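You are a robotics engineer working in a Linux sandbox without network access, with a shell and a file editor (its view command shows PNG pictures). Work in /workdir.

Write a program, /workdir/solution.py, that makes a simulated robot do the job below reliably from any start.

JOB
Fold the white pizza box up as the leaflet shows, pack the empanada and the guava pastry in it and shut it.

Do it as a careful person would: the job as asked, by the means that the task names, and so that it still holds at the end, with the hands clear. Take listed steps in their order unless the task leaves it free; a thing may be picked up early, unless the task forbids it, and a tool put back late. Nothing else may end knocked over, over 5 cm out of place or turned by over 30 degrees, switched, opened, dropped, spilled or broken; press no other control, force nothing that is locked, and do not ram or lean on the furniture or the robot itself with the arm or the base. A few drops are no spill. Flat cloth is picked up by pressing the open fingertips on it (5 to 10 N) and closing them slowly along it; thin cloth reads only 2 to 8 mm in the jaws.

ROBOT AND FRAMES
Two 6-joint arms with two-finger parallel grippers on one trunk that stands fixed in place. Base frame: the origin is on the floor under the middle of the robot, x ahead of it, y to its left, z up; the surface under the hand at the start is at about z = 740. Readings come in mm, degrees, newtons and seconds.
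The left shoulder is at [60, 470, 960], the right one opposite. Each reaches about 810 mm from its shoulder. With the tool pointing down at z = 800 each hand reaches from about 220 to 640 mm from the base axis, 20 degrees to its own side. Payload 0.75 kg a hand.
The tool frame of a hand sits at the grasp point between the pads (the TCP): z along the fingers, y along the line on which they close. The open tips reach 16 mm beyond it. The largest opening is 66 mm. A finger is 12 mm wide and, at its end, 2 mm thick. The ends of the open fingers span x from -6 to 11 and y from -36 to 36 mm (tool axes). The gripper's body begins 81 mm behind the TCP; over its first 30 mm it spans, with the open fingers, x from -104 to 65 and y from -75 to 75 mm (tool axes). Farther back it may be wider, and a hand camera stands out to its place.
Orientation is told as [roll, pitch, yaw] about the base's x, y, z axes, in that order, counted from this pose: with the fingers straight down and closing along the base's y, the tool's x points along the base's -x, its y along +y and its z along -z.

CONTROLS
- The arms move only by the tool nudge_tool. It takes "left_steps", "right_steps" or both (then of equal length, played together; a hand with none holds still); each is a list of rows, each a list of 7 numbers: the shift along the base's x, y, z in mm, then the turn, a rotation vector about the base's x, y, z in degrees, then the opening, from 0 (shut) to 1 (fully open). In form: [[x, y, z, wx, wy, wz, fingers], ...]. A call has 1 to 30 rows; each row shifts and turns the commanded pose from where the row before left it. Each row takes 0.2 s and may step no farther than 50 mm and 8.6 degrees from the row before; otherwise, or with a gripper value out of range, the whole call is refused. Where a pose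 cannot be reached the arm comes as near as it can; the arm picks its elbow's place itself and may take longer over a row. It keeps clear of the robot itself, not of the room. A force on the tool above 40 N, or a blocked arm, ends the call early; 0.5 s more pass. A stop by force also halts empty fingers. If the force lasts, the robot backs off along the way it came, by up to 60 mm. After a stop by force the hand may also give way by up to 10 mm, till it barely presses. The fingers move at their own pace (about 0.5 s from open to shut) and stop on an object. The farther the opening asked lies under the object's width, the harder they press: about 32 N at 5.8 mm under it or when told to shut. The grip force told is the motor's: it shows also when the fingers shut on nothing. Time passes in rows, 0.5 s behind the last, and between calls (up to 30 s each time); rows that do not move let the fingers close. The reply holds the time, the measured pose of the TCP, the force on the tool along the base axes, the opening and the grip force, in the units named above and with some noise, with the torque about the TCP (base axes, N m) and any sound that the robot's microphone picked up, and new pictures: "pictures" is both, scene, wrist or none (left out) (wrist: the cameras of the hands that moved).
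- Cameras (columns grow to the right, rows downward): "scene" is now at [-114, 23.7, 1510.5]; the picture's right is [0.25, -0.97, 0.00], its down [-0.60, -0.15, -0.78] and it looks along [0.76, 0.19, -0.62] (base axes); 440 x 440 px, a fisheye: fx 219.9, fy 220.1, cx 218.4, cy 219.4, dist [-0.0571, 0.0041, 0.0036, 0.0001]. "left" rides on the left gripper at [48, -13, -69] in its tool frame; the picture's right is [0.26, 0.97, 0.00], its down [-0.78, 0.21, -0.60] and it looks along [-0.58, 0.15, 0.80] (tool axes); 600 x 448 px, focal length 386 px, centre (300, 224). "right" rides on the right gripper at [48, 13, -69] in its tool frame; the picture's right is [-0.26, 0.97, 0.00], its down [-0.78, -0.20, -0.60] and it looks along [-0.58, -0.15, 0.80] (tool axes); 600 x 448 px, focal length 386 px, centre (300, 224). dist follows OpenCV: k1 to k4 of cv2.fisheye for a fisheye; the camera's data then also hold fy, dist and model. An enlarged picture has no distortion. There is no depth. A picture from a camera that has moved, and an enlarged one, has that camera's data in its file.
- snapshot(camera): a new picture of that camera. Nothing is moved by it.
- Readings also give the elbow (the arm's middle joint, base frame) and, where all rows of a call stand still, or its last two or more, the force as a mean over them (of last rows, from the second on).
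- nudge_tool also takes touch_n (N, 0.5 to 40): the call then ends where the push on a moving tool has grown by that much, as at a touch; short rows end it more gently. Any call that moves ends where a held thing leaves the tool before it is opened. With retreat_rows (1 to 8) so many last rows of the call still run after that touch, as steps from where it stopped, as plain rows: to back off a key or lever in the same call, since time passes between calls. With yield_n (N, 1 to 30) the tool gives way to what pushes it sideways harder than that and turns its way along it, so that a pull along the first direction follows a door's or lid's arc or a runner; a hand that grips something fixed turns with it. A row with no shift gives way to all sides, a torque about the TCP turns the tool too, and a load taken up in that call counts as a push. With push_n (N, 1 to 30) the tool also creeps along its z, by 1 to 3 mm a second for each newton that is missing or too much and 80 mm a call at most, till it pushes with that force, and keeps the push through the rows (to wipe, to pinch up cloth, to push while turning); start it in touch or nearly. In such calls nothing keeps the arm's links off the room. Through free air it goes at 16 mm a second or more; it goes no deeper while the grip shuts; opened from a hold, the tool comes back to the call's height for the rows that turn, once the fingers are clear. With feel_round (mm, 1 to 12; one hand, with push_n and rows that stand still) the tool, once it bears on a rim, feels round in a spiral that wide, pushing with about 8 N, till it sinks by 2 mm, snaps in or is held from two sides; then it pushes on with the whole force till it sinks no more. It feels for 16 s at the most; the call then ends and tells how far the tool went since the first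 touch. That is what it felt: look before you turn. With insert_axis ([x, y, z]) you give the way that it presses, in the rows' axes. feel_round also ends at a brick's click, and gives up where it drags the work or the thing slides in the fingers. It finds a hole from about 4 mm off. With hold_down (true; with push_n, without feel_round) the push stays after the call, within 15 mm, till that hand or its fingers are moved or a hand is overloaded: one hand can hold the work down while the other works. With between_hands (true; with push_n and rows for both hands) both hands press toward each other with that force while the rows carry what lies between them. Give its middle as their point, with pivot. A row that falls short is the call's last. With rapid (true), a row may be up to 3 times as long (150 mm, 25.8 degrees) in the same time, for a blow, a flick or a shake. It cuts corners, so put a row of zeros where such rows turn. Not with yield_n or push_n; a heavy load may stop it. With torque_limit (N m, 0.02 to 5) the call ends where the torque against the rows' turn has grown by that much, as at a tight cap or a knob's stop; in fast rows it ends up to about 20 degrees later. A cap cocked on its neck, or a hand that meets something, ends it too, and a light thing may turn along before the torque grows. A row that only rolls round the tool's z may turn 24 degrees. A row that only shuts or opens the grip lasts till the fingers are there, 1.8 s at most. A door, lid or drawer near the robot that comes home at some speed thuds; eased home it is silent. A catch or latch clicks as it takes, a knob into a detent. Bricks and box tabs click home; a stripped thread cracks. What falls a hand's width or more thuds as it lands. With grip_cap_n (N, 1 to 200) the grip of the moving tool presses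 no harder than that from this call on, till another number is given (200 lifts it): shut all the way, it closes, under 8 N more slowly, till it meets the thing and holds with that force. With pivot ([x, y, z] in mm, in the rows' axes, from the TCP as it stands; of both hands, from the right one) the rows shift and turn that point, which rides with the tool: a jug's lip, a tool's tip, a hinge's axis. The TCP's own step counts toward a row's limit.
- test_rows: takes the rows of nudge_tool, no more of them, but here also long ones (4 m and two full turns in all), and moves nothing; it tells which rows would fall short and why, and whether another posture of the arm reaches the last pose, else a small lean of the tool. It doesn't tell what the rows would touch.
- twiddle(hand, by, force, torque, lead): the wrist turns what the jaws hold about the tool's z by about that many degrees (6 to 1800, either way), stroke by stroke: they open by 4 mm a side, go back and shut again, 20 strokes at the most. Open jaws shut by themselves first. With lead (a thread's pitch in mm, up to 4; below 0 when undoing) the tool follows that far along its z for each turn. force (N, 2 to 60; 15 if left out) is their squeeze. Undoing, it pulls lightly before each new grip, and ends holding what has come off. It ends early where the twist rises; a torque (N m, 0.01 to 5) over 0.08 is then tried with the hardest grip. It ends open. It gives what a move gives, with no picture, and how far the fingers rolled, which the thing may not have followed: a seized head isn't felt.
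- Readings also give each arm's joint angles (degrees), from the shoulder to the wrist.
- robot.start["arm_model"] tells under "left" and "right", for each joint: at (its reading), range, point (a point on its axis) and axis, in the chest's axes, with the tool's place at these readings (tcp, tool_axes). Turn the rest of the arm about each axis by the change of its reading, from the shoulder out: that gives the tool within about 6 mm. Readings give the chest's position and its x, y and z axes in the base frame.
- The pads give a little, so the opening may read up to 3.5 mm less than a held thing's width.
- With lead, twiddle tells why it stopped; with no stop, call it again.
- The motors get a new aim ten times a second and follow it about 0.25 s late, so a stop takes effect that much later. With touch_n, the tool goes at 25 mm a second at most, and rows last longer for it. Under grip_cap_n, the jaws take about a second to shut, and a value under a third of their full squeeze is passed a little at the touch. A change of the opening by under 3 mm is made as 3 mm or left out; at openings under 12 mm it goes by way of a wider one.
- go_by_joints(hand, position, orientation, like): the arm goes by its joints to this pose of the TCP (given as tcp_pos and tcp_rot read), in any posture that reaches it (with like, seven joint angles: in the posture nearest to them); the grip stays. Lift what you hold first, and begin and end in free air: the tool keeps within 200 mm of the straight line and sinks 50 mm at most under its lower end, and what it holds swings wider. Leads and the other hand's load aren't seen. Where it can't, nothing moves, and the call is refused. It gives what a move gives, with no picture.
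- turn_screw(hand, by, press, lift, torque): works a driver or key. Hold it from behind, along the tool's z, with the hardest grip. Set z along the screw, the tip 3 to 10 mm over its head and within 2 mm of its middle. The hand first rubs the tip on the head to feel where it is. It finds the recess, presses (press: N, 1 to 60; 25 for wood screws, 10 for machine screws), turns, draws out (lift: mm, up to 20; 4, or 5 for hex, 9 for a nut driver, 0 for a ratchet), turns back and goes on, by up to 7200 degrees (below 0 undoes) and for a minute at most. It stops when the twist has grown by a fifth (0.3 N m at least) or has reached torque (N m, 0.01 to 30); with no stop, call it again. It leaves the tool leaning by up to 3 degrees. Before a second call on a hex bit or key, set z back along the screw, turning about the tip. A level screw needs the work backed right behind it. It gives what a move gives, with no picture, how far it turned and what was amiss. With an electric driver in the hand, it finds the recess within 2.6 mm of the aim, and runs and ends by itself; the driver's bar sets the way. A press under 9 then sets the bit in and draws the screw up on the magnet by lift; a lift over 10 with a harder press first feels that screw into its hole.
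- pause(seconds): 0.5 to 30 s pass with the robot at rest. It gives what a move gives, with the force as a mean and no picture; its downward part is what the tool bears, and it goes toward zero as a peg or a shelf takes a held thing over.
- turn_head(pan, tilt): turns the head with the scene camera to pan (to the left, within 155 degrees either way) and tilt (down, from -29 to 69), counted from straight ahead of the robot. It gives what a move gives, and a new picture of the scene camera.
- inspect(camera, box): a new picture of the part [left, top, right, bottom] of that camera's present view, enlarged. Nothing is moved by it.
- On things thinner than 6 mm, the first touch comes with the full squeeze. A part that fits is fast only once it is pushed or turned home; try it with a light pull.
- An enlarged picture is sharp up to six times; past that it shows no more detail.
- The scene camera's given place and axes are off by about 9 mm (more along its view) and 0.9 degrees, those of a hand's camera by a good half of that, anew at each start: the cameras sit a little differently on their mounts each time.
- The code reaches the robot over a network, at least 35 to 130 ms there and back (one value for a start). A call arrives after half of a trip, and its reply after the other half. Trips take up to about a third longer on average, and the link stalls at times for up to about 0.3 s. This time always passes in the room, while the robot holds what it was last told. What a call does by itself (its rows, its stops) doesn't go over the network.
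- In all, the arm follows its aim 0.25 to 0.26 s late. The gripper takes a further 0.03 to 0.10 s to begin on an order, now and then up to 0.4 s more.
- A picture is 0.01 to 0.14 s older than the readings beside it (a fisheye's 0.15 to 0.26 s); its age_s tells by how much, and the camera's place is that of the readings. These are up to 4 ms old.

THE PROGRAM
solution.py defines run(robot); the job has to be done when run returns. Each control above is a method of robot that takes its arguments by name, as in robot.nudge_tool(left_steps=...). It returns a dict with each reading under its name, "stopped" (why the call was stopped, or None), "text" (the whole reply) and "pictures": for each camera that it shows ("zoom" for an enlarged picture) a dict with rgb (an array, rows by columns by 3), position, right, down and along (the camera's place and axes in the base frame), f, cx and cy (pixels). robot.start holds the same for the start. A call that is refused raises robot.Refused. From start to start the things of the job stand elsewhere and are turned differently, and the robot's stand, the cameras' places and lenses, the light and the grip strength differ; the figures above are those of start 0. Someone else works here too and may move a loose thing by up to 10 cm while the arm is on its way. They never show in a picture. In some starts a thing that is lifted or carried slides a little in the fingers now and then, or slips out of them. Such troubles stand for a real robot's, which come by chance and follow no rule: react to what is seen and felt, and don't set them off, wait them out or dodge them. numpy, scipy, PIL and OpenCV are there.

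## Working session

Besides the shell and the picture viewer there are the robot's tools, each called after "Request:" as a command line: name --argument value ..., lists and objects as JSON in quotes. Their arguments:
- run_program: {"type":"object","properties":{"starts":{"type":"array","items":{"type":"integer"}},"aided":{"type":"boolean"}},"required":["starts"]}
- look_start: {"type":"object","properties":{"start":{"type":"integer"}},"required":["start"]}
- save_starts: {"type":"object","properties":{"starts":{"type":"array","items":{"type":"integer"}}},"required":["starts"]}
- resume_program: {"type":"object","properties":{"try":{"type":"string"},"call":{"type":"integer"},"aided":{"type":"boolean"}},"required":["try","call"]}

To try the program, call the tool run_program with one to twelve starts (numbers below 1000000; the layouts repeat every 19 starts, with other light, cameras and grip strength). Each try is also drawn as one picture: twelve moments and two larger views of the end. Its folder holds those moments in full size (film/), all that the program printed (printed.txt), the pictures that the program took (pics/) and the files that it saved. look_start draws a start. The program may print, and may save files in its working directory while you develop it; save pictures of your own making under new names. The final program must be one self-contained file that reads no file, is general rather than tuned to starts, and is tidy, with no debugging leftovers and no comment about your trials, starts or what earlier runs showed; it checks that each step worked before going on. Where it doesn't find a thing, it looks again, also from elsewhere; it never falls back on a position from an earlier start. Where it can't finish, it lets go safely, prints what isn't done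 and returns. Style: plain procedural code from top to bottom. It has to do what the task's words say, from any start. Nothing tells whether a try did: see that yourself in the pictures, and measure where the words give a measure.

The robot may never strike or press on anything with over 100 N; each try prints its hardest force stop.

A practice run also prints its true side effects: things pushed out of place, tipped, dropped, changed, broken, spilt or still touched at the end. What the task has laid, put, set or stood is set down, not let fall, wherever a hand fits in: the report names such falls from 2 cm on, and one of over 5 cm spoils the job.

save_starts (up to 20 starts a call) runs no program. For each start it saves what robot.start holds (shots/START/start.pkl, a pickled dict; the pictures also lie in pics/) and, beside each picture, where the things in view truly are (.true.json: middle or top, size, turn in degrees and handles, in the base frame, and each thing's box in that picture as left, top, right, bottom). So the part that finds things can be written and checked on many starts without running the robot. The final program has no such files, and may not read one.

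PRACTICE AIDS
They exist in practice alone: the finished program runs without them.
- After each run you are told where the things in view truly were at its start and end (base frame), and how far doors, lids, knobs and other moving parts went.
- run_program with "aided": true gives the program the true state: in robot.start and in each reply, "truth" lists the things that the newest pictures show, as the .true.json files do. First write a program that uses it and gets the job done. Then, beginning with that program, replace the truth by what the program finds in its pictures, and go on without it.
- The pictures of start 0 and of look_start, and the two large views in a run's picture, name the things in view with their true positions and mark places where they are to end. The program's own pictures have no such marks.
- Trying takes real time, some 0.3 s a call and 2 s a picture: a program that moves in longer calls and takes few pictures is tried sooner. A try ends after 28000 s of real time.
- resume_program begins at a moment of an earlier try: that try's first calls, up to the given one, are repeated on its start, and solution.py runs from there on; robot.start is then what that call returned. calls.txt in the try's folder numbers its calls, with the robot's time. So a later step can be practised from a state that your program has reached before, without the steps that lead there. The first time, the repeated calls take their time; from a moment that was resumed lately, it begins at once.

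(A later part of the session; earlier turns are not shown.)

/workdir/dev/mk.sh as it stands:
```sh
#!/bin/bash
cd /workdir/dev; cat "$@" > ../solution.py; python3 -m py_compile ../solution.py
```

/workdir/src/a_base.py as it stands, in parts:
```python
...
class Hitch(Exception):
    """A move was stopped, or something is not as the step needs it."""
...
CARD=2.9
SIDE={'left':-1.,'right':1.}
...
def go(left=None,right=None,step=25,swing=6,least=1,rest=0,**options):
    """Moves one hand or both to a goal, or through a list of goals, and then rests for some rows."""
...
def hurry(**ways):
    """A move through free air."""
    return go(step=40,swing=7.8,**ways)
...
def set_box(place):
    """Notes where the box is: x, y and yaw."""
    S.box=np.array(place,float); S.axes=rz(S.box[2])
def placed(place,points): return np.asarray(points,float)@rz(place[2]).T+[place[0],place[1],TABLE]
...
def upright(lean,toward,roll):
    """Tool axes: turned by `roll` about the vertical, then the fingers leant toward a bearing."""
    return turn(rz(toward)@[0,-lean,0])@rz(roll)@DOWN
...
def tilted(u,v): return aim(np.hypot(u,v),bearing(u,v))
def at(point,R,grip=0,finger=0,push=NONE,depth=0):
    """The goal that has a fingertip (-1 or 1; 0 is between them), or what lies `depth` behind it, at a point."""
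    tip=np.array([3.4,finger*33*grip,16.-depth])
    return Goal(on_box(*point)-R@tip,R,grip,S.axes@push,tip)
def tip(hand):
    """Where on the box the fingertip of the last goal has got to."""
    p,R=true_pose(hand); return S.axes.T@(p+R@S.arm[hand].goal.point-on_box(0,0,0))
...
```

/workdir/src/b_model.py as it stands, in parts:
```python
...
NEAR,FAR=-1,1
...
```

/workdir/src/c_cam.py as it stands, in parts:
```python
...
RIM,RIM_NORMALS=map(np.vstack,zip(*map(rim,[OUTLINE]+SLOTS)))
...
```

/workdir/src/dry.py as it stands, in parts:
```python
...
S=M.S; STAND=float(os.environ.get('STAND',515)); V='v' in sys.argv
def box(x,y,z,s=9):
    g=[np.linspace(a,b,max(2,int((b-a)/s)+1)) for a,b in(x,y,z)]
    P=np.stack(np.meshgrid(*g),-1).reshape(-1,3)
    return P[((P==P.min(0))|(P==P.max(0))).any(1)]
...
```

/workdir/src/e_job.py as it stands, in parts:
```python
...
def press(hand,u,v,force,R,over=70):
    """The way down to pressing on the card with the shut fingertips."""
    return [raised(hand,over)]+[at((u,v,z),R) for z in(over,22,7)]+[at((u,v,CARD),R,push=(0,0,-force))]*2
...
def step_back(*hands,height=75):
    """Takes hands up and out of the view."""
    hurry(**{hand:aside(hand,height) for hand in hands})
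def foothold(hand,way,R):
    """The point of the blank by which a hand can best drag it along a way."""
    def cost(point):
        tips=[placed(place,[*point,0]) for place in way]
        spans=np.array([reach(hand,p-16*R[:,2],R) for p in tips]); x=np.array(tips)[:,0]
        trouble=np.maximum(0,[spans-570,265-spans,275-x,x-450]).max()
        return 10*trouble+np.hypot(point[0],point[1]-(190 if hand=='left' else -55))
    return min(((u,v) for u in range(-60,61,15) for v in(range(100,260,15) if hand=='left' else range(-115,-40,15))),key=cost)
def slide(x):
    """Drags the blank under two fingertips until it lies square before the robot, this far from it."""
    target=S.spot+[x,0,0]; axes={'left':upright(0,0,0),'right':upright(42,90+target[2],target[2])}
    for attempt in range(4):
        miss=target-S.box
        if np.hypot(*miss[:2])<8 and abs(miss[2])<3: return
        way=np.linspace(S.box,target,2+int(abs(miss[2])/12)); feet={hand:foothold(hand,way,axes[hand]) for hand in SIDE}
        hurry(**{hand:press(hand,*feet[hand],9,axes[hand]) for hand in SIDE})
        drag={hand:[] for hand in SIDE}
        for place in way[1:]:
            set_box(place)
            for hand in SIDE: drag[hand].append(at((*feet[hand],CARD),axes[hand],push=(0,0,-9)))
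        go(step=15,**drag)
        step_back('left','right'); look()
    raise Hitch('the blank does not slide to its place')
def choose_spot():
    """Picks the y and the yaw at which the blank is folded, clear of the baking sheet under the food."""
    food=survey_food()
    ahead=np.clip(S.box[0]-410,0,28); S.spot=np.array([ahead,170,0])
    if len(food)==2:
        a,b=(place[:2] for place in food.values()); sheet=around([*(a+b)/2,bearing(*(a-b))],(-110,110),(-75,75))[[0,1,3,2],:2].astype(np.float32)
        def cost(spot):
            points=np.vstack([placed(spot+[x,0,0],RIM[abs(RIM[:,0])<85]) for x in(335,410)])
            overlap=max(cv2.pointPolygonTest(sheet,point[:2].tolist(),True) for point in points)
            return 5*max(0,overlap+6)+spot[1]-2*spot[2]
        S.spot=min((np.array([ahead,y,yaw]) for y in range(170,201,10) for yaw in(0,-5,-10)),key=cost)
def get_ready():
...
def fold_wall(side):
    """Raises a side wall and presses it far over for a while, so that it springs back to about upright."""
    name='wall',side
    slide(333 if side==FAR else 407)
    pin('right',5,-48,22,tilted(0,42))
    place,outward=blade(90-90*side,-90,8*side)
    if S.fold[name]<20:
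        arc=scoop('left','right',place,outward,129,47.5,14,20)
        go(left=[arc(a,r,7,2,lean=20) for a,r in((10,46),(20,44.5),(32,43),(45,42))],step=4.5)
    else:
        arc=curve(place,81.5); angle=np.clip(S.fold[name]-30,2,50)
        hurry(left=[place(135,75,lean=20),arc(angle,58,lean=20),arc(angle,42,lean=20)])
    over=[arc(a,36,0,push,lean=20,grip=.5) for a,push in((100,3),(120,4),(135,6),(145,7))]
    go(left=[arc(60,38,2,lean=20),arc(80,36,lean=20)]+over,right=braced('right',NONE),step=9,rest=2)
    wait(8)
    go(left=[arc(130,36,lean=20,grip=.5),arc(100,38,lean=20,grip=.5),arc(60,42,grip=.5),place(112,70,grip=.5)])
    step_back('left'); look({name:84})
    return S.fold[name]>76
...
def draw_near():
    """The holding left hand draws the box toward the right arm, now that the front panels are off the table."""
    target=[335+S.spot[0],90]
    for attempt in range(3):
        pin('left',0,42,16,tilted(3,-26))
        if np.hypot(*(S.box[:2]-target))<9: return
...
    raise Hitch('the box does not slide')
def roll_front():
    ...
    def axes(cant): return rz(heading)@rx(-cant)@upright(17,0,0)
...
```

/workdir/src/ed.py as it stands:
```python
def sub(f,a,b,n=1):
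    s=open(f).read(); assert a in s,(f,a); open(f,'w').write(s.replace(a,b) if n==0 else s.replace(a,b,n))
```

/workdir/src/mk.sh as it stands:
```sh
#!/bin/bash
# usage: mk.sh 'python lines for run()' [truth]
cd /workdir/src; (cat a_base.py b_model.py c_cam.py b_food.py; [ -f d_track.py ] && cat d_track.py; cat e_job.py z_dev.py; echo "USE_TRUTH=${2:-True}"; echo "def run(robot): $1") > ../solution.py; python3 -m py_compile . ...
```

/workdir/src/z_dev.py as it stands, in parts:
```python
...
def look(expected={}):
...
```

```bash
cd /workdir/src; python3 dry.py 0 0 0 1 2 3 4 5 6 7 8 10 11 12 13 15 16 17 18 | cut -c1-220
```

```text
  0.0 slide:7         n19  gap 99  | l r342-459 pl176 st10 lo81 999 q[30 38 94 0 48 30] | r r342-525 pl176 st-5! lo25 999 q[42 55 71 56 37 0]
  4.4 slide:12        n12  gap 99  | l r282-440 pl55 st22 lo81 999 q[ 30 18 136  0 26 30] | r r518-523 pl85 st4! lo25 999 q[58 55 72 55 26 13]
start 0 spot [ 28. 170.   0.] time 23
start 1 spot [  0. 170.   0.] time 21
start 2 spot [  0. 170.   0.] time 22
start 3 spot [  0. 170.   0.] time 22
start 4 spot [  0. 170.   0.] time 23
start 5 spot [  0. 170.   0.] time 23
start 6 spot [  0. 170.   0.] time 22
start 7 spot [  0. 200. -10.] time 22
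start 8 spot [  0. 170.   0.] time 23
start 10 spot [  0. 170.   0.] time 23
start 11 spot [  0. 170.   0.] time 22
start 12 spot [  0. 170.   0.] time 23
start 13 spot [  0. 170.   0.] time 22
start 15 spot [  0. 170.   0.] time 23
start 16 spot [ 25. 170.   0.] time 23
start 17 spot [  0. 170.   0.] time 23
start 18 spot [  0. 170.   0.] time 23
```

```bash
cd /workdir/src; python3 - <<'E'
from ed import sub
sub('e_job.py',"target=S.spot+[x,0,0];","target=np.array([x,*S.spot]);")
sub('e_job.py',"    ahead=np.clip(S.box[0]-410,0,28); S.spot=np.array([ahead,170,0])\n","    S.spot,S.found_x=(170,0),S.box[0]\n")
sub('e_job.py',"placed(spot+[x,0,0],RIM","placed([x,*spot],RIM")
sub('e_job.py',"+spot[1]-2*spot[2]","+spot[0]-2*spot[1]")
sub('e_job.py',"min((np.array([ahead,y,yaw]) for y","min(((y,yaw) for y")
sub('e_job.py',"slide(333 if side==FAR else 407)","slide(333 if side==FAR else np.clip(S.found_x,407,435))")
sub('e_job.py',"[335+S.spot[0],90]","[333,90]")
E
./mk.sh 'dev_run(robot,0,17)'; STAND=620 python3 dry.py 0 17 14 | grep -v "FLAP[01]!\|IW[0-2]!\|LID0!\|gap 1[12]" | cut -c1-200;  python3 dry.py 15 16 0 1 2 3 4 5 6 7 8 10 11 12 13 15 16 17 18 | cut -c1-120; ./mk.sh 'dev_run(robot,0,6)'; cat /workdir/dev/l.sh
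```

```text
109.0 slide:12        n6   gap 99  | l r311-380 pl102 st143 lo81 999 q[ 21 21 129  0 30 21] | r r519-563 pl102 st124 lo25 RFE1! q[56 54 74 57 27 10]
131.8 fold_front_e:7  n15  gap 65  | r r325-498 pl6! st328 lo81 LFE24 q[68 44 82 21 38 53]
248.2 crease_back_:5  n8   gap 73  | l r319-341 pl128 st211 lo72 RBE29 q[ 34 25 123 63  8 -28]! dq21 q5min8
250.4 crease_back_:6  n7   gap 22  | l r339-364 pl111 st215 lo72 RBE15 q[ 42 27 117 29  7 15]! dq12 q5min6
259.8 crease_back_:8  n5   gap 35  | l r340-350 pl111 st218 lo72 RBE19 q[ 36 17 122 27 14 12]! dq21 q5min6
start 14 spot (170, 0) time 464
start 0 spot (170, 0) time 428
start 1 spot (170, 0) time 423
start 2 spot (170, 0) time 426
start 3 spot (170, 0) time 426
start 4 spot (170, 0) time 428
start 5 spot (170, 0) time 426
start 6 spot (170, 0) time 426
382.2 pack:11         n19  gap 99  | r r333-592 pl156 st4! lo164 999 q[ 31  57  36  18  87 -110]
388.2 pack:19         n5   gap 99  | r r578-579 pl218 st-6! lo65 999 q[ 37  62  46  19  71 -109]
389.8 pack:20         n1   gap 99  | r r578-578 pl218 st-6! lo65 999 q[ 37  62  46  19  71 -109]
392.0 pack:28         n4   gap 99  | r r578-579 pl221 st-2! lo73 999 q[ 37  59  46  19  74 -108]
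start 7 spot (200, -10) time 432
start 8 spot (170, 0) time 428
start 10 spot (170, 0) time 428
start 11 spot (170, 0) time 424
start 12 spot (170, 0) time 429
start 13 spot (170, 0) time 428
start 15 spot (170, 0) time 426
start 16 spot (170, 0) time 428
start 17 spot (170, 0) time 425
start 18 spot (170, 0) time 427
#!/bin/bash
r=$(ls -d /workdir/runs/${1}* | tail -1); echo $r; cut -c1-260 $r/log.txt | sed -z 's/\n     >/ >/g'; cat $r/printed.txt | tail -8
```

Request:
run_program --starts '[9,4,7,14]' --aided true

```text
start 9: the program ran to its end; ended at 116 s after 68 calls; force stops 0; side effects: none; picture: runs/067_start9/film.png
truly, at the start (base frame, mm): white pizza box middle [366.0, 150.0, 741.0], turned -13.0 degrees; empanada middle [306.0, -184.0, 755.0], turned -84.0 degrees; white pizza box inside top [367.0, 152.0, 743.0], turned -13.0 degrees; guava pastry middle [406.0, -183.0, 755.0], turned -94.0 degrees; small baking sheet middle [356.0, -184.0, 744.0], turned -90.0 degrees; white pizza box inner wall middle [330.0, -11.0, 741.0], turned to 0.0 degrees (shut 90.0, open 0.0); white pizza box wall top middle [336.0, 16.0, 741.0], turned to -0.0 degrees (shut 90.0, open 0.0); white pizza box front wall middle [342.0, 42.0, 741.0], turned to -0.0 degrees (shut 90.0, open 0.0); white pizza box right front ear middle [444.0, 17.0, 741.0], turned to -0.0 degrees (shut 90.0, open 0.0); white pizza box left side middle [263.0, 174.0, 741.0], turned to 0.0 degrees (shut 90.0, open 0.0); white pizza box left front ear middle [239.0, 64.0, 741.0], turned to -0.0 degrees (shut 90.0, open 0.0); white pizza box back wall middle [391.0, 258.0, 741.0], turned to -0.0 degrees (shut 90.0, open 0.0); white pizza box right side middle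 [469.0, 127.0, 741.0], turned to 0.0 degrees (shut 90.0, open 0.0); white pizza box left back ear middle [288.0, 281.0, 741.0], turned to 0.0 degrees (shut 90.0, open 0.0); white pizza box right back ear middle [494.0, 235.0, 741.0], turned to 0.0 degrees (shut 90.0, open 0.0); white pizza box lid middle [414.0, 361.0, 741.0], turned to 0.0 degrees (shut 90.0, open 0.0)
truly, at the end (base frame, mm): white pizza box middle [332.0, 173.0, 741.0], turned -1.0 degrees; empanada middle [306.0, -184.0, 755.0], turned -84.0 degrees; white pizza box inside top [332.0, 175.0, 743.0], turned -1.0 degrees; guava pastry middle [406.0, -183.0, 755.0], turned -94.0 degrees; small baking sheet middle [356.0, -184.0, 744.0], turned -90.0 degrees; white pizza box lid flap middle [338.0, 491.0, 742.0], turned to 0.6 degrees (shut 90.0, open 0.0); white pizza box lid middle [336.0, 390.0, 741.0], turned to -0.0 degrees (shut 90.0, open 0.0); white pizza box right lid wing middle [432.0, 391.0, 742.0], turned to 0.3 degrees (shut 90.0, open 0.0); white pizza box left lid wing middle [241.0, 395.0, 742.0], turned to 0.3 degrees (shut 90.0, open 0.0); white pizza box back wall middle [334.0, 284.0, 741.0], turned to 0.0 degrees (shut 90.0, open 0.0); white pizza box right back ear middle [439.0, 281.0, 742.0], turned to 0.3 degrees (shut 90.0, open 0.0); white pizza box left back ear middle [228.0, 286.0, 742.0], turned to 0.1 degrees (shut 90.0, open 0.0); sauce lid middle [430.0, 702.0, 754.0], turned -90.0 degrees; white pizza box right side middle [437.0, 171.0, 742.0], turned to 0.4 degrees (shut 90.0, open 0.0); white pizza box left side middle [226.0, 176.0, 742.0], turned to 0.3 degrees (shut 90.0, open 0.0); drying board middle [435.0, 740.0, 751.0], turned -90.0 degrees
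truly, parts that move: white pizza box inner wall turns from 90 (shut) to 0 (open) degrees: 0 at the start, 0 to 0 on the way, -0 at the end; white pizza box wall top turns from 90 (shut) to 0 (open) degrees: -0 at the start, -0 to -0 on the way, -0 at the end; white pizza box front wall turns from 90 (shut) to 0 (open) degrees: -0 at the start, -0 to 0.1 on the way, 0.1 at the end; white pizza box right front ear turns from 90 (shut) to 0 (open) degrees: -0 at the start, -0 to 0.1 on the way, 0.1 at the end; white pizza box left side turns from 90 (shut) to 0 (open) degrees: 0 at the start, 0 to 0.3 on the way, 0.3 at the end; white pizza box left front ear turns from 90 (shut) to 0 (open) degrees: -0 at the start, -0 to -0 on the way, 0 at the end; white pizza box back wall turns from 90 (shut) to 0 (open) degrees: -0 at the start, -0.1 to -0 on the way, 0 at the end; white pizza box right side turns from 90 (shut) to 0 (open) degrees: 0 at the start, 0 to 0.4 on the way, 0.4 at the end

start 4: the program ran to its end; ended at 80 s after 49 calls; force stops 2, the hardest at 40 N; side effects: none; picture: runs/067_start4/film.png
truly, at the start (base frame, mm): white pizza box middle [292.0, 44.0, 741.0], turned 35.0 degrees; empanada middle [334.0, -317.0, 755.0], turned -65.0 degrees; white pizza box inside top [291.0, 45.0, 743.0], turned 35.0 degrees; guava pastry middle [428.0, -285.0, 755.0], turned -75.0 degrees; white pizza box front wall middle [356.0, -47.0, 741.0], turned to -0.0 degrees (shut 90.0, open 0.0); white pizza box wall top middle [371.0, -69.0, 741.0], turned to -0.0 degrees (shut 90.0, open 0.0); white pizza box right front ear middle [443.0, 13.0, 741.0], turned to -0.0 degrees (shut 90.0, open 0.0); white pizza box inner wall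 middle [387.0, -91.0, 741.0], turned to -0.0 degrees (shut 90.0, open 0.0); white pizza box right side middle [379.0, 105.0, 741.0], turned to -0.0 degrees (shut 90.0, open 0.0); white pizza box left front ear middle [270.0, -109.0, 741.0], turned to -0.0 degrees (shut 90.0, open 0.0); white pizza box left side middle [206.0, -17.0, 741.0], turned to 0.0 degrees (shut 90.0, open 0.0); white pizza box back wall middle [228.0, 135.0, 741.0], turned to -0.0 degrees (shut 90.0, open 0.0); pizza box leaflet middle [629.0, 5.0, 873.0], turned -92.0 degrees; white pizza box right back ear middle [315.0, 195.0, 741.0], turned to 0.0 degrees (shut 90.0, open 0.0); small baking sheet middle [381.0, -301.0, 744.0], turned -71.0 degrees; white pizza box lid middle [168.0, 221.0, 741.0], turned to -0.0 degrees (shut 90.0, open 0.0)
truly, at the end (base frame, mm): white pizza box middle [331.0, 157.0, 741.0], turned 2.0 degrees; empanada middle [334.0, -317.0, 755.0], turned -65.0 degrees; white pizza box inside top [331.0, 159.0, 743.0], turned 2.0 degrees; guava pastry middle [428.0, -285.0, 755.0], turned -75.0 degrees; small baking sheet middle [381.0, -301.0, 744.0], turned -71.0 degrees; white pizza box lid flap middle [320.0, 474.0, 742.0], turned to 0.6 degrees (shut 90.0, open 0.0); white pizza box lid middle [323.0, 373.0, 741.0], turned to -0.0 degrees (shut 90.0, open 0.0); white pizza box right lid wing middle [419.0, 380.0, 742.0], turned to 0.8 degrees (shut 90.0, open 0.0); white pizza box left lid wing middle [228.0, 373.0, 742.0], turned to 0.5 degrees (shut 90.0, open 0.0); sauce lid middle [430.0, 602.0, 754.0], turned -90.0 degrees; white pizza box back wall middle [327.0, 268.0, 742.0], turned to 0.0 degrees (shut 90.0, open 0.0); white pizza box right back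 ear middle [432.0, 271.0, 742.0], turned to 0.4 degrees (shut 90.0, open 0.0); white pizza box left back ear middle [222.0, 263.0, 742.0], turned to 0.4 degrees (shut 90.0, open 0.0); drying board middle [435.0, 640.0, 751.0], turned -90.0 degrees; pot divider middle [485.0, 640.0, 766.0], turned -90.0 degrees; carrier lid middle [255.0, 660.0, 748.0], turned -90.0 degrees
truly, parts that move: white pizza box front wall turns from 90 (shut) to 0 (open) degrees: -0 at the start, -0 to 0.1 on the way, 0 at the end; white pizza box wall top turns from 90 (shut) to 0 (open) degrees: -0 at the start, -0 to -0 on the way, -0 at the end; white pizza box right front ear turns from 90 (shut) to 0 (open) degrees: -0 at the start, -0 to 0.1 on the way, 0.1 at the end; white pizza box inner wall turns from 90 (shut) to 0 (open) degrees: -0 at the start, -0 to -0 on the way, -0 at the end; white pizza box right side turns from 90 (shut) to 0 (open) degrees: -0 at the start, -0 to 0.3 on the way, 0.3 at the end; white pizza box left front ear turns from 90 (shut) to 0 (open) degrees: -0 at the start, -0 to 0.2 on the way, 0.2 at the end; white pizza box left side turns from 90 (shut) to 0 (open) degrees: 0 at the start, 0 to 0.5 on the way, 0.5 at the end; white pizza box back wall turns from 90 (shut) to 0 (open) degrees: -0 at the start, -0.1 to -0 on the way, 0 at the end

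start 7: the program ran to its end; ended at 190 s after 96 calls; force stops 2, the hardest at 40 N; side effects: none; picture: runs/067_start7/film.png
truly, at the start (base frame, mm): white pizza box middle [339.0, 181.0, 741.0], turned -19.0 degrees; empanada middle [492.0, -68.0, 755.0], turned 139.0 degrees; white pizza box inside top [339.0, 183.0, 743.0], turned -19.0 degrees; guava pastry middle [418.0, -136.0, 755.0], turned 129.0 degrees; white pizza box right back ear middle [474.0, 251.0, 741.0], turned to 0.0 degrees (shut 90.0, open 0.0); white pizza box back wall middle [375.0, 286.0, 741.0], turned to -0.0 degrees (shut 90.0, open 0.0); white pizza box right lid wing middle [501.0, 357.0, 741.0], turned to 0.0 degrees (shut 90.0, open 0.0); white pizza box lid middle [409.0, 386.0, 741.0], turned to 0.0 degrees (shut 90.0, open 0.0); white pizza box right side middle [439.0, 147.0, 741.0], turned to 0.0 degrees (shut 90.0, open 0.0); pizza box leaflet middle [710.0, 271.0, 873.0], turned -90.0 degrees; white pizza box left back ear middle [275.0, 320.0, 741.0], turned to 0.0 degrees (shut 90.0, open 0.0); white pizza box left lid wing middle [320.0, 420.0, 741.0], turned to 0.0 degrees (shut 90.0, open 0.0); white pizza box lid flap middle [442.0, 481.0, 741.0], turned to 0.0 degrees (shut 90.0, open 0.0); white pizza box left side middle [239.0, 216.0, 741.0], turned to 0.0 degrees (shut 90.0, open 0.0); white pizza box right front ear middle [402.0, 41.0, 741.0], turned to -0.0 degrees (shut 90.0, open 0.0); white pizza box front wall middle [303.0, 77.0, 741.0], turned to -0.0 degrees (shut 90.0, open 0.0)
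truly, at the end (base frame, mm): white pizza box middle [381.0, 187.0, 741.0], turned -15.0 degrees; empanada middle [492.0, -68.0, 755.0], turned 139.0 degrees; white pizza box inside top [382.0, 189.0, 743.0], turned -15.0 degrees; guava pastry middle [418.0, -136.0, 755.0], turned 129.0 degrees; white pizza box left lid wing middle [344.0, 424.0, 742.0], turned to 0.9 degrees (shut 90.0, open 0.0); white pizza box lid middle [436.0, 396.0, 741.0], turned to -0.0 degrees (shut 90.0, open 0.0); white pizza box left back ear middle [307.0, 320.0, 742.0], turned to 0.3 degrees (shut 90.0, open 0.0); white pizza box lid flap middle [461.0, 494.0, 742.0], turned to 0.5 degrees (shut 90.0, open 0.0); white pizza box back wall middle [409.0, 294.0, 741.0], turned to -0.0 degrees (shut 90.0, open 0.0); white pizza box right back ear middle [492.0, 272.0, 765.0], turned to -0.5 degrees (shut 90.0, open 0.0); white pizza box right lid wing middle [529.0, 375.0, 742.0], turned to 0.5 degrees (shut 90.0, open 0.0); small baking sheet middle [455.0, -102.0, 744.0], turned 133.0 degrees; white pizza box left side middle [279.0, 214.0, 742.0], turned to 0.5 degrees (shut 90.0, open 0.0); white pizza box right side middle [464.0, 166.0, 765.0], turned to 81.4 degrees (shut 90.0, open 0.0); sauce lid middle [480.0, 752.0, 754.0], turned -90.0 degrees; white pizza box left front ear middle [251.0, 105.0, 742.0], turned to 0.3 degrees (shut 90.0, open 0.0)
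truly, parts that move: white pizza box right back ear turns from 90 (shut) to 0 (open) degrees: 0 at the start, -8.4 to 0.2 on the way, -0.5 at the end; white pizza box back wall turns from 90 (shut) to 0 (open) degrees: -0 at the start, -0.1 to 0.1 on the way, -0 at the end; white pizza box right lid wing turns from 90 (shut) to 0 (open) degrees: 0 at the start, 0 to 0.5 on the way, 0.5 at the end; white pizza box lid turns from 90 (shut) to 0 (open) degrees: 0 at the start, -0.1 to 0.1 on the way, -0 at the end; white pizza box right side turns from 90 (shut) to 0 (open) degrees: 0 at the start, 0 to 138.6 on the way, 81.4 at the end; white pizza box left back ear turns from 90 (shut) to 0 (open) degrees: 0 at the start, 0 to 0.3 on the way, 0.3 at the end; white pizza box left lid wing turns from 90 (shut) to 0 (open) degrees: 0 at the start, 0 to 0.9 on the way, 0.9 at the end; white pizza box lid flap turns from 90 (shut) to 0 (open) degrees: 0 at the start, 0 to 0.5 on the way, 0.5 at the end

start 14: the program ran to its end; ended at 170 s after 95 calls; force stops 2, the hardest at 40 N; side effects: none; picture: runs/067_start14/film.png
truly, at the start (base frame, mm): white pizza box middle [499.0, 170.0, 741.0], turned -13.0 degrees; empanada middle [415.0, -122.0, 755.0], turned -108.0 degrees; white pizza box inside top [500.0, 172.0, 743.0], turned -13.0 degrees; guava pastry middle [506.0, -162.0, 755.0], turned -118.0 degrees; white pizza box left side middle [397.0, 194.0, 741.0], turned to 0.0 degrees (shut 90.0, open 0.0); white pizza box left back ear middle [422.0, 301.0, 741.0], turned to 0.0 degrees (shut 90.0, open 0.0); white pizza box left front ear middle [371.0, 85.0, 741.0], turned to -0.0 degrees (shut 90.0, open 0.0); white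 pizza box back wall middle [525.0, 278.0, 741.0], turned to -0.0 degrees (shut 90.0, open 0.0); white pizza box front wall middle [474.0, 62.0, 741.0], turned to -0.0 degrees (shut 90.0, open 0.0); white pizza box wall top middle [468.0, 35.0, 741.0], turned to -0.0 degrees (shut 90.0, open 0.0); white pizza box left lid wing middle [457.0, 405.0, 741.0], turned to 0.0 degrees (shut 90.0, open 0.0); white pizza box inner wall middle [461.0, 9.0, 741.0], turned to 0.0 degrees (shut 90.0, open 0.0); white pizza box right side middle [602.0, 146.0, 741.0], turned to 0.0 degrees (shut 90.0, open 0.0); small baking sheet middle [460.0, -142.0, 744.0], turned -114.0 degrees; white pizza box lid middle [549.0, 380.0, 741.0], turned to 0.0 degrees (shut 90.0, open 0.0); white pizza box right back ear middle [627.0, 253.0, 741.0], turned to 0.0 degrees (shut 90.0, open 0.0)
truly, at the end (base frame, mm): white pizza box middle [379.0, 164.0, 741.0], turned -1.0 degrees; empanada middle [415.0, -122.0, 755.0], turned -108.0 degrees; white pizza box inside top [379.0, 165.0, 743.0], turned -1.0 degrees; guava pastry middle [506.0, -162.0, 755.0], turned -118.0 degrees; white pizza box lid flap middle [386.0, 481.0, 742.0], turned to 0.7 degrees (shut 90.0, open 0.0); white pizza box left lid wing middle [289.0, 385.0, 742.0], turned to 0.3 degrees (shut 90.0, open 0.0); white pizza box lid middle [384.0, 380.0, 741.0], turned to -0.0 degrees (shut 90.0, open 0.0); white pizza box right lid wing middle [480.0, 381.0, 742.0], turned to 0.8 degrees (shut 90.0, open 0.0); white pizza box back wall middle [382.0, 274.0, 741.0], turned to -0.0 degrees (shut 90.0, open 0.0); white pizza box left back ear middle [276.0, 276.0, 741.0], turned to 0.1 degrees (shut 90.0, open 0.0); small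 baking sheet middle [460.0, -142.0, 744.0], turned -114.0 degrees; white pizza box right back ear middle [466.0, 272.0, 765.0], turned to -0.1 degrees (shut 90.0, open 0.0); white pizza box left side middle [273.0, 166.0, 741.0], turned to -0.5 degrees (shut 90.0, open 0.0); white pizza box right side middle [464.0, 162.0, 765.0], turned to 82.1 degrees (shut 90.0, open 0.0); white pizza box inner wall middle [375.0, -1.0, 742.0], turned to 0.0 degrees (shut 90.0, open 0.0); white pizza box wall top middle [376.0, 26.0, 742.0], turned to 0.0 degrees (shut 90.0, open 0.0)
truly, parts that move: white pizza box left side turns from 90 (shut) to 0 (open) degrees: 0 at the start, -1.9 to 0.1 on the way, -0.5 at the end; white pizza box left back ear turns from 90 (shut) to 0 (open) degrees: 0 at the start, -0.1 to 0.2 on the way, 0.1 at the end; white pizza box left front ear turns from 90 (shut) to 0 (open) degrees: -0 at the start, -0 to 0.2 on the way, 0.1 at the end; white pizza box back wall turns from 90 (shut) to 0 (open) degrees: -0 at the start, -0.4 to 0.2 on the way, -0 at the end; white pizza box front wall turns from 90 (shut) to 0 (open) degrees: -0 at the start, -0 to 0.2 on the way, 0.1 at the end; white pizza box wall top turns from 90 (shut) to 0 (open) degrees: -0 at the start, -0 to -0 on the way, 0 at the end; white pizza box left lid wing turns from 90 (shut) to 0 (open) degrees: 0 at the start, 0 to 0.3 on the way, 0.3 at the end; white pizza box inner wall turns from 90 (shut) to 0 (open) degrees: 0 at the start, 0 to 0 on the way, 0 at the end
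```

```bash
cd /workdir; dev/l.sh 067_start9 | cut -c1-200; dev/l.sh 067_start4 | cut -c1-200
```

```text
/workdir/runs/067_start9
== 0 get the blank ready call 0 t 0.00 cpu 0.37 18:45:29 > box=(366,150,741,-13,0) emp=(306,-184,755,-84,0) pas=(406,-183,755,-94,0)
6 slide:7 l -2,191,3 e -2,1,0 F -0,0,22 w0/26
6 slide:7 r 0,-55,5 e 0,0,2 F -1,-0,16 w0/24
7 slide:12 l 2,190,3 e 2,-0,0 F 9,-1,1 w0/26
7 slide:12 r 16,-59,5 e 16,-4,2 F 0,-13,16 w0/24 > box=(350,169,741,-7,0)
8 slide:13 l 4,270,175 e 0,0,1 F 1,-1,-6 w0/26
8 slide:13 r -8,-540,156 e -1,-0,2 F 7,3,-3 w0/24 > box=(344,169,741,-8,0)
11 slide:7 l -3,191,3 e -3,1,0 F -3,1,23 w0/26
11 slide:7 r 0,-55,5 e 0,0,2 F -2,-7,17 w0/23
12 slide:12 l 4,190,4 e 4,0,1 F 10,-4,-2 w0/25
12 slide:12 r 6,-55,5 e 6,-0,2 F -5,-13,19 w0/24 > box=(342,174,741,-5,0)
13 slide:13 l 4,270,175 e 0,0,1 F -0,-1,-7 w0/26
13 slide:13 r -5,-538,156 e 1,2,2 F 8,2,-2 w0/23 > box=(340,172,742,-5,0)
16 slide:7 l -2,191,3 e -2,1,0 F 0,0,21 w0/26
16 slide:7 r -0,-54,5 e -0,1,2 F -2,-5,17 w0/23
17 slide:12 l 4,191,4 e 4,1,1 F 11,-2,-2 w0/25
17 slide:12 r 2,-55,5 e 2,0,2 F -2,-7,18 w0/24 > box=(339,174,741,-4,0)
18 slide:13 l 5,270,175 e 1,0,1 F -0,-1,-7 w0/26
18 slide:13 r -5,-539,155 e 1,1,1 F 7,4,-2 w0/23 > box=(337,172,741,-4,0)
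21 slide:7 l -1,192,3 e -1,2,0 F -8,1,23 w0/25
21 slide:7 r 1,-55,5 e 1,0,2 F -0,-4,16 w0/24
22 slide:12 l 4,191,4 e 4,1,1 F 11,-1,0 w0/26
22 slide:12 r 0,-55,5 e 0,0,2 F -5,-11,18 w0/24 > box=(336,174,741,-3,0)
23 slide:13 l 4,271,174 e 0,1,0 F 0,-2,-7 w0/26
23 slide:13 r -6,-538,157 e 0,2,3 F 7,3,-2 w0/23 > box=(335,172,742,-3,0)
HITCH get the blank ready slide:13 the blank does not slide to its place
26 let_go:6 l -13,273,178 e 2,0,3 F 1,1,-6 w12/0
27 let_go:7 l -13,272,241 e 2,-1,6 F 1,-1,-6 w12/0
28 let_go:8 l -12,272,255 e 3,1,5 F -8,1,-4 w12/0
30 let_go:6 r 16,-540,159 e -0,-1,2 F 6,3,-1 w12/0
31 let_go:7 r 15,-540,219 e -1,-2,2 F 1,0,-6 w12/0
32 let_go:8 r 15,-540,155 e -2,-2,1 F 1,1,4 w12/0
RETRY get the blank ready
41 slide:7 l -2,192,3 e -2,2,0 F -1,1,19 w0/26
41 slide:7 r 1,-55,5 e 1,0,2 F -2,-3,17 w0/25 > box=(335,174,741,-3,0)
42 slide:12 l 3,191,4 e 3,1,1 F 10,-2,-2 w0/26
42 slide:12 r 3,-56,5 e 3,-1,2 F -7,-13,20 w0/25
43 slide:13 l 4,271,175 e 0,1,1 F 0,-1,-7 w0/26
43 slide:13 r -6,-540,156 e -0,0,2 F 7,2,-2 w0/26 > box=(333,173,741,-3,0)
46 slide:7 l -2,192,3 e -2,2,0 F -0,0,20 w0/26
46 slide:7 r 1,-55,5 e 1,-0,2 F 2,1,16 w0/26
47 slide:12 l 3,191,4 e 3,1,1 F 10,-0,1 w0/26
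47 slide:12 r -0,-55,5 e -0,0,2 F -8,-15,20 w0/26 > box=(334,176,741,-2,0)
48 slide:13 l 3,270,177 e -0,-0,3 F 0,-1,-6 w0/26
48 slide:13 r -8,-540,156 e -1,0,2 F 7,4,-2 w0/26 > box=(332,174,741,-2,0)
51 slide:7 l -1,192,3 e -1,2,0 F -2,0,25 w0/26
51 slide:7 r 1,-55,5 e 1,0,2 F -0,-2,18 w0/26 > box=(332,176,741,-2,0)
52 slide:12 l 4,192,4 e 4,2,1 F 11,-0,2 w0/25
52 slide:12 r -1,-54,5 e -1,1,2 F 2,4,12 w0/26
53 slide:13 l 5,270,175 e 1,0,1 F 0,-0,-7 w0/26
53 slide:13 r -6,-540,155 e 1,-0,1 F 8,2,-2 w0/26 > box=(331,172,742,-2,0)
56 slide:7 l -2,192,3 e -2,2,0 F -1,1,22 w0/25
56 slide:7 r 0,-55,5 e 0,0,2 F -2,-6,20 w0/26 > box=(332,174,741,-2,0)
57 slide:12 l 3,191,4 e 3,1,1 F 10,-1,1 w0/26
57 slide:12 r -2,-55,5 e -2,0,2 F -9,-14,20 w0/26
58 slide:13 l 4,271,175 e 0,1,1 F 0,-2,-7 w0/26
58 slide:13 r -6,-541,155 e -0,-1,1 F 8,3,-2 w0/26
HITCH get the blank ready slide:13 the blank does not slide to its place
61 let_go:6 l 4,274,180 e 1,1,4 F -0,0,-7 w12/0
62 let_go:7 l 4,273,242 e 1,0,5 F 1,-1,-7 w12/0
63 let_go:8 l 5,273,255 e 2,1,5 F -5,1,-4 w12/0
65 let_go:6 r -10,-542,157 e -1,-1,2 F 7,2,-2 w12/0
66 let_go:7 r -11,-541,218 e -2,-0,3 F -0,-1,-6 w12/0
67 let_go:8 r -10,-538,156 e -2,0,2 F -0,-0,5 w12/0
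FAILED get the blank ready
/workdir/runs/067_start4
== 0 get the blank ready call 0 t 0.00 cpu 0.40 18:45:29 > box=(292,44,741,35,0) emp=(334,-317,755,-65,0) pas=(428,-285,755,-75,0)
8 slide:7 l 62,117,2 e 2,2,-1 F 1,1,20 w0/20
8 slide:7 r -1,-56,4 e -1,-1,1 F -5,-1,19 w0/20
9 slide:12 l 56,109,3 e -4,-6,-0 F -12,-1,17 w0/20
9 slide:12 r 8,-60,1 e 8,-5,-2 F -4,-13,15 w0/20 > box=(329,149,741,11,0)
10 slide:13 l 4,270,175 e 0,0,1 F 8,-2,-1 w0/20
10 slide:13 r -6,-541,155 e 0,-1,1 F 9,4,-3 w0/20 > box=(327,149,742,11,0)
13 slide:7 l -1,191,3 e -1,1,0 F -4,2,20 w0/21
13 slide:7 r 1,-57,2 e 1,-2,-1 F 3,0,16 w0/20
   text: stopped in row 3 (left hand): the force on the tool passed its limit at 40 N (the readings are from after the stop); the commanded pose is now the measured one
14 slide:12 l -15,177,3 e 0,0,0 F -3,-1,18 w9/0
14 slide:12 r 8,-65,1 e 0,0,0 F 7,12,-2 w0/20 > box=(334,159,741,8,0)
HITCH get the blank ready slide:12 stopped in row 3 (left hand): the force on the tool passed its limit at 40 N (the readings are from after the stop); the commanded pose is now the measured one
15 let_go:6 l -16,175,4 e -1,-2,1 F 0,0,5 w21/0
16 let_go:7 l -20,178,63 e -5,1,-0 F -1,2,-7 w21/0
17 let_go:8 l -2,269,248 e -4,0,-2 F -2,0,0 w21/0
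19 let_go:6 r 8,-64,6 e 1,2,5 F 2,3,4 w11/0 > box=(334,156,741,8,0)
20 let_go:7 r 8,-103,43 e 0,-4,-5 F 5,8,-8 w12/0 > box=(333,150,742,7,0)
21 let_go:8 r -7,-544,151 e -1,-4,-3 F 8,2,-3 w12/0
RETRY get the blank ready
30 slide:7 l -1,191,3 e -1,1,0 F 0,1,23 w0/19
30 slide:7 r 0,-56,2 e 0,-1,-1 F 2,2,14 w0/21
31 slide:12 l -4,186,3 e -4,-4,0 F -11,-2,14 w0/19
31 slide:12 r 9,-60,1 e 9,-5,-2 F -3,-12,16 w0/20 > box=(338,163,741,5,0)
32 slide:13 l 4,270,176 e 0,0,2 F -0,-0,-6 w0/19
32 slide:13 r -6,-541,156 e 0,-1,2 F 9,4,-3 w0/20 > box=(335,163,741,4,0)
35 slide:7 l -1,191,3 e -1,1,-0 F -5,3,19 w0/19
35 slide:7 r 0,-56,1 e 0,-1,-2 F 1,-1,13 w0/20
36 slide:12 l -4,187,3 e -4,-3,-0 F -14,-2,19 w0/18
36 slide:12 r 8,-60,1 e 8,-5,-2 F 2,-4,15 w0/20
37 slide:13 l 4,270,176 e -0,-0,2 F 0,-1,-6 w0/19
37 slide:13 r -6,-540,155 e 0,0,1 F 9,4,-2 w0/21 > box=(331,162,742,3,0)
40 slide:7 l -2,192,3 e -2,2,0 F -4,3,23 w0/19
40 slide:7 r -0,-56,1 e -0,-1,-2 F -0,-5,16 w0/21
   text: stopped in row 1 (left hand): the force on the tool passed its limit at 40 N (the readings are from after the stop); the commanded pose is now the measured one
41 slide:12 l -8,188,3 e 0,0,0 F 2,-0,3 w1/2
41 slide:12 r 5,-58,1 e 0,0,0 F 6,7,-2 w0/20 > box=(332,164,741,2,0)
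HITCH get the blank ready slide:12 stopped in row 1 (left hand): the force on the tool passed its limit at 40 N (the readings are from after the stop); the commanded pose is now the measured one
42 let_go:6 l -8,187,3 e -0,-0,0 F -1,-1,3 w12/0
43 let_go:7 l -9,188,62 e -2,1,-1 F -1,1,-6 w12/0
44 let_go:8 l -4,271,250 e -4,0,0 F 8,-1,1 w12/0
46 let_go:6 r 5,-56,6 e 0,3,5 F 1,-1,4 w12/0
47 let_go:7 r 4,-95,44 e -1,-3,-5 F 6,10,-8 w12/0 > box=(331,157,741,2,0)
48 let_go:8 r -6,-543,150 e 0,-3,-4 F 8,3,-2 w12/0
FAILED get the blank ready
```

```bash
cd /workdir; dev/l.sh 067_start7 | grep -v "let_go\|slide:13" | cut -c1-220; dev/l.sh 067_start14 | grep -v "let_go\|slide:13" | cut -c1-220 | sed -n '/calibrate\|left [01]\|right [01]\|rms\|moved\|bias\|HITCH\|text\|==/p'
```

```text
/workdir/runs/067_start7
== 0 get the blank ready call 0 t 0.00 cpu 0.38 18:45:30 > box=(339,181,741,-19,0) emp=(492,-68,755,139,0) pas=(418,-136,755,129,0)
6 slide:7 l -3,190,3 e -3,-0,0 F -2,0,19 w0/20
6 slide:7 r -0,-57,-0 e -0,-2,-3 F -2,-7,15 w0/22
7 slide:12 l 3,190,4 e 3,0,1 F 9,-1,1 w0/19
7 slide:12 r -1,-57,-1 e -1,-2,-4 F 3,3,11 w0/21
11 slide:7 l -3,190,3 e -3,-0,0 F -5,-1,22 w0/19
11 slide:7 r 2,-58,-0 e 2,-3,-3 F -1,-6,17 w0/21
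12 slide:12 l 3,190,4 e 3,0,1 F 10,-1,1 w0/19
12 slide:12 r -1,-56,-1 e -1,-1,-3 F -7,-18,17 w0/22 > box=(335,183,741,-16,0)
16 slide:7 l -3,189,3 e -3,-1,0 F 1,-0,23 w0/20
16 slide:7 r 0,-58,-1 e 0,-3,-4 F 2,-1,14 w0/21
17 slide:12 l 2,190,3 e 2,-0,1 F 11,-1,1 w0/19
17 slide:12 r -0,-57,-0 e -0,-2,-3 F -5,-18,16 w0/21 > box=(334,183,741,-15,0)
21 slide:7 l -3,190,3 e -3,-0,0 F -3,-1,24 w0/19
21 slide:7 r 0,-57,-1 e 0,-2,-4 F 2,4,14 w0/22
22 slide:12 l 3,190,4 e 3,0,1 F 11,1,2 w0/20
22 slide:12 r -4,-56,-0 e -4,-1,-3 F -1,5,6 w0/21
RETRY get the blank ready
39 slide:7 l -4,190,3 e -4,-0,0 F -6,0,22 w0/21
39 slide:7 r -1,-56,-1 e -1,-1,-3 F -0,-3,14 w0/22
40 slide:12 l 2,190,4 e 2,0,1 F 11,-1,1 w0/21
40 slide:12 r -5,-54,-1 e -5,1,-4 F -8,-17,17 w0/21 > box=(333,184,741,-14,0)
44 slide:7 l -3,190,3 e -3,0,0 F -3,1,18 w0/21
44 slide:7 r -0,-56,-0 e -0,-1,-3 F 2,2,13 w0/21
45 slide:12 l 3,191,4 e 3,1,1 F 11,-0,1 w0/22
45 slide:12 r -7,-55,-0 e -7,0,-3 F -5,-8,14 w0/22
49 calibrate:2 l -49,239,175 e -0,2,1 F -5,-1,-0 w0/21
49 calibrate:2 r 109,-558,156 e -1,-1,2 F -2,-3,2 w0/22
52 calibrate:5 l -103,247,185 e -2,-0,1 F 7,1,-3 w66/0
52 calibrate:5 r -42,-179,182 e -1,-2,-1 F -2,-17,-3 w66/0
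left 0.86 1.00 398
right 1.00 0.99 398
53 calibrate:5 l -86,148,159 e 1,0,0 F -7,2,1 w66/0
53 calibrate:5 r -71,-157,157 e -1,-1,-1 F -0,3,3 w66/0
left 1.00 0.98 217
right 1.00 1.00 300
54 calibrate:5 l -52,262,144 e 1,0,2 F 0,-2,5 w66/0
54 calibrate:5 r 4,-173,142 e 0,0,-0 F 3,18,-1 w66/0
left 1.00 0.98 380
right 1.00 0.97 364
rms 0.57 [328.5 185.5 -12.4] [-1.5 -3.7  0.2 -0.7  0.1  0.2] (([ 1. , -0.3,  0.8, -2.8,  0.7,  2.4]), ([-2. ,  2.3,  1.2,  0.2,  0.4,  0.2])) (([ 0.7,  0.3, -0.3,  0.8, -1.4, -0.6]), ([-4.8,  3.4,  2.4, -0.6, -0.4, -0.1]
55 calibrate:17 l 8,245,196 e -1,0,-1 F -8,0,-2 w66/0
55 calibrate:17 r 120,-542,171 e -1,1,1 F 9,6,-2 w66/0
moved 0.79
bias [-5.2  4.6  0.4]
== 1 fold the far side wall call 57 t 104.50 cpu 6.10 18:49:15
58 slide:7 l -3,190,2 e -3,0,-0 F -6,1,23 w0/19
58 slide:7 r 0,-58,1 e 0,-3,-2 F -4,-12,17 w0/21
59 slide:12 l 2,188,3 e 2,-2,-0 F 8,-4,5 w0/20
59 slide:12 r -0,-57,1 e -0,-2,-2 F -6,-17,17 w0/21 > box=(338,193,741,-12,0)
62 pin:4 r 5,-50,1 e -0,-2,-2 F -4,-13,30 w0/21
64 scoop:3 l 137,9,18 e -1,1,-2 F 3,-0,4 w66/0
65 scoop:4 l 138,10,-0 e -0,2,-1 F -4,4,15 w65/0
66 scoop:5 l 129,7,0 e -0,-1,-0 F 16,-2,1 w66/1
66 scoop:5 r 4,-51,1 e -0,-1,-2 F -5,-1,29 w0/21
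67 scoop:7 l 120,12,19 e 2,4,-2 F 22,-2,-4 w66/0 > RS=22 box=(334,195,741,-10,0)
68 scoop:8 l 135,9,-0 e -2,1,-1 F -8,4,11 w65/0 > RS=5
69 scoop:9 l 125,8,0 e -1,0,-0 F 15,-4,1 w66/1
70 fold_wall:8 l 110,8,31 e 1,-0,1 F 21,-5,-2 w66/1 > RS=45
71 fold_wall:13 l 52,9,24 e 2,1,3 F 7,-0,5 w33/1
71 fold_wall:13 r 2,-51,1 e -2,-1,-2 F 1,4,29 w0/21 > RS=138 RBE=-7 RFE=-7
73 fold_wall:15 l 110,11,66 e -2,3,-4 F -0,-1,-6 w33/0 > RS=82 RBE=-0 RFE=-0
74 fold_wall:16 l -72,240,176 e 0,-1,1 F 8,0,-2 w33/0
== 2 fold the near side wall call 75 t 151.00 cpu 6.34 18:51:07
76 slide:7 l -3,193,3 e -3,3,-0 F -1,4,28 w0/21
76 slide:7 r 0,-57,1 e 0,-2,-2 F 2,0,16 w0/21 > box=(331,188,741,-10,0)
   text: stopped in row 6 (left hand): the force on the tool passed its limit at 40 N (the readings are from after the stop); the commanded pose is now the measured one
77 slide:12 l -30,186,3 e 0,0,0 F 9,-1,4 w1/1
77 slide:12 r -36,-57,1 e 0,0,0 F 10,18,-2 w0/22 > box=(370,193,741,-13,0)
HITCH fold the near side wall slide:12 stopped in row 6 (left hand): the force on the tool passed its limit at 40 N (the readings are from after the stop); the commanded pose is now the measured one
RETRY fold the near side wall
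87 slide:7 l -3,190,3 e -3,0,-0 F -1,1,21 w0/22
87 slide:7 r 2,-56,1 e 2,-1,-2 F -2,-7,16 w0/21
   text: stopped in row 4 (left hand): the force on the tool passed its limit at 40 N (the readings are from after the stop); the commanded pose is now the measured one
88 slide:12 l -14,183,3 e 0,0,0 F 8,0,2 w0/1
88 slide:12 r -23,-59,1 e 0,0,0 F 9,18,-2 w0/21 > box=(386,194,741,-14,0)
HITCH fold the near side wall slide:12 stopped in row 4 (left hand): the force on the tool passed its limit at 40 N (the readings are from after the stop); the commanded pose is now the measured one
FAILED fold the near side wall
== 0 get the blank ready call 0 t 0.00 cpu 0.35 18:45:29 > box=(499,170,741,-13,0) emp=(415,-122,755,-108,0) pas=(506,-162,755,-118,0)
48 calibrate:2 l 2,270,176 e 0,1,2 F -2,1,4 w0/22
48 calibrate:2 r -8,-542,156 e 0,-1,2 F -6,-4,1 w0/22
51 calibrate:5 l -71,265,186 e 1,-0,3 F 9,-0,-1 w66/0
51 calibrate:5 r -75,-166,182 e -2,-0,-1 F -6,-13,-2 w66/0
left 0.88 0.97 319
right 1.00 0.95 419
52 calibrate:5 l -78,164,160 e -0,-1,1 F -7,4,-1 w66/0
52 calibrate:5 r -104,-142,157 e -0,-0,-2 F -6,-15,-2 w66/0
left 1.00 0.99 224
right 1.00 1.00 291
53 calibrate:5 l -25,271,145 e 1,1,2 F 8,-0,-2 w66/0
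53 calibrate:5 r -23,-172,141 e 1,-1,-1 F 7,14,-1 w66/0
left 1.00 0.97 355
right 1.00 0.96 369
rms 0.50 [354.6 177.5  -0.7] [-0.6  0.4  6.4 -0.  -1.   0.3] (([-1.4, -0.4,  0.7,  4.1, -1.6,  1.8]), ([-3.4, -6.3, -9.7, -0.1, -0.1, -0.1])) (([-0.7, -0.4,  0.3,  3.9, -1.8, -0.7]), ([ 6.1,  2.7, -1.7, -0.3, -0.4, -0.2]
54 calibrate:17 l 31,246,197 e -0,1,-0 F -8,2,-3 w66/0
54 calibrate:17 r -20,-547,171 e -2,0,1 F 8,4,-2 w66/0
moved 1.63
bias [2.2 0.3 0.2]
== 1 fold the far side wall call 56 t 89.20 cpu 5.94 18:48:50
== 2 fold the near side wall call 74 t 133.50 cpu 6.16 18:50:38
   text: stopped in row 5 (left hand): the force on the tool passed its limit at 40 N (the readings are from after the stop); the commanded pose is now the measured one
HITCH fold the near side wall slide:12 stopped in row 5 (left hand): the force on the tool passed its limit at 40 N (the readings are from after the stop); the commanded pose is now the measured one
   text: stopped in row 4 (left hand): the force on the tool passed its limit at 40 N (the readings are from after the stop); the commanded pose is now the measured one
HITCH fold the near side wall slide:12 stopped in row 4 (left hand): the force on the tool passed its limit at 40 N (the readings are from after the stop); the commanded pose is now the measured one
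```

```bash
cd /workdir/src; python3 - <<'E'
from ed import sub
s=open('e_job.py').read()
a=s.index('def slide(x):'); b=s.index('def choose_spot')
s=s[:a]+'''def stages(target): return np.linspace(S.box,target,2+int(abs(target[2]-S.box[2])/12))
def drag(target,*hands):
    """Hands that press on the card draw it to a place; they lean into its friction and make up for their lag."""
    way=stages(target); feet={hand:tip(hand) for hand in hands}; goals={hand:[] for hand in hands}
    for before,place in zip(way,way[1:]):
        set_box(place)
        for hand,foot in feet.items():
            goal=S.arm[hand].goal; shift=placed(place,foot)-placed(before,foot)
            push=goal.push-.45*goal.push[2]*shift/max(np.linalg.norm(shift),4)
            goals[hand]+=[goal._replace(p=placed(p,foot)-goal.R@goal.point,push=push) for p in(before,place)]
    go(step=12,**goals)
    ends={hand:way[-1] for hand,way in goals.items()}
    go(least=2,**{hand:end._replace(p=end.p+S.axes@(feet[hand]-tip(hand))*[1,1,0]) for hand,end in ends.items()})
    go(**{hand:end._replace(push=end.push*[0,0,1]) for hand,end in ends.items()})
def slide(x):
    """Drags the blank under two fingertips until it lies square before the robot, this far from it."""
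    target=np.array([x,*S.spot]); axes={'left':upright(15,90,0),'right':upright(42,90+target[2],target[2])}
    for attempt in range(5):
        miss=target-S.box
        if np.hypot(*miss[:2])<8+attempt and abs(miss[2])<3+attempt/2: return
        hurry(**{hand:press(hand,*foothold(hand,stages(target),R),7,R) for hand,R in axes.items()})
        drag(target,*SIDE)
        step_back(*SIDE); look()
    raise Hitch('the blank does not slide to its place')
'''+s[b:]
open('e_job.py','w').write(s)
sub('e_job.py',"(190 if hand=='left' else -55)","(145 if hand=='left' else -55)")
sub('e_job.py',"265-spans","320-spans")
sub('e_job.py',"range(100,260,15)","range(55,260,15)")
sub('e_job.py',"""        u,v,_=tip('left'); set_box([*target,S.box[2]])
        go(left=at((u,v,CARD),tilted(3,-26),push=(0,0,-16)),step=10,rest=1); look()
""","""        drag([*target,S.box[2]],'left'); look()
""")
E
./mk.sh 'dev_run(robot,0,17)'; python3 dry.py 0 8 9 | grep -v "FLAP[01]!\|IW[0-2]!\|LID0!\|gap 1[12]" | cut -c1-200;  python3 dry.py 0 0 1 2 3 4 5 6 7 8 10 11 12 13 15 16 17 18 | grep -v ^start| cut -c1-220; ./mk.sh 'dev_run(robot,0,6)'
```

```text
111.6 drag:9          n6   gap 99  | l r360-409 pl102 st48 lo72 RBE6 q[ 36 27 118 -17 45 49] | r r531-566 pl102 st32 lo25 RFE1! q[57 56 69 52 28 15]
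136.6 fold_front_e:7  n15  gap 65  | r r325-498 pl6! st223 lo81 LFE24 q[68 44 82 21 38 53]
start 9 spot (170, 0) time 248
```

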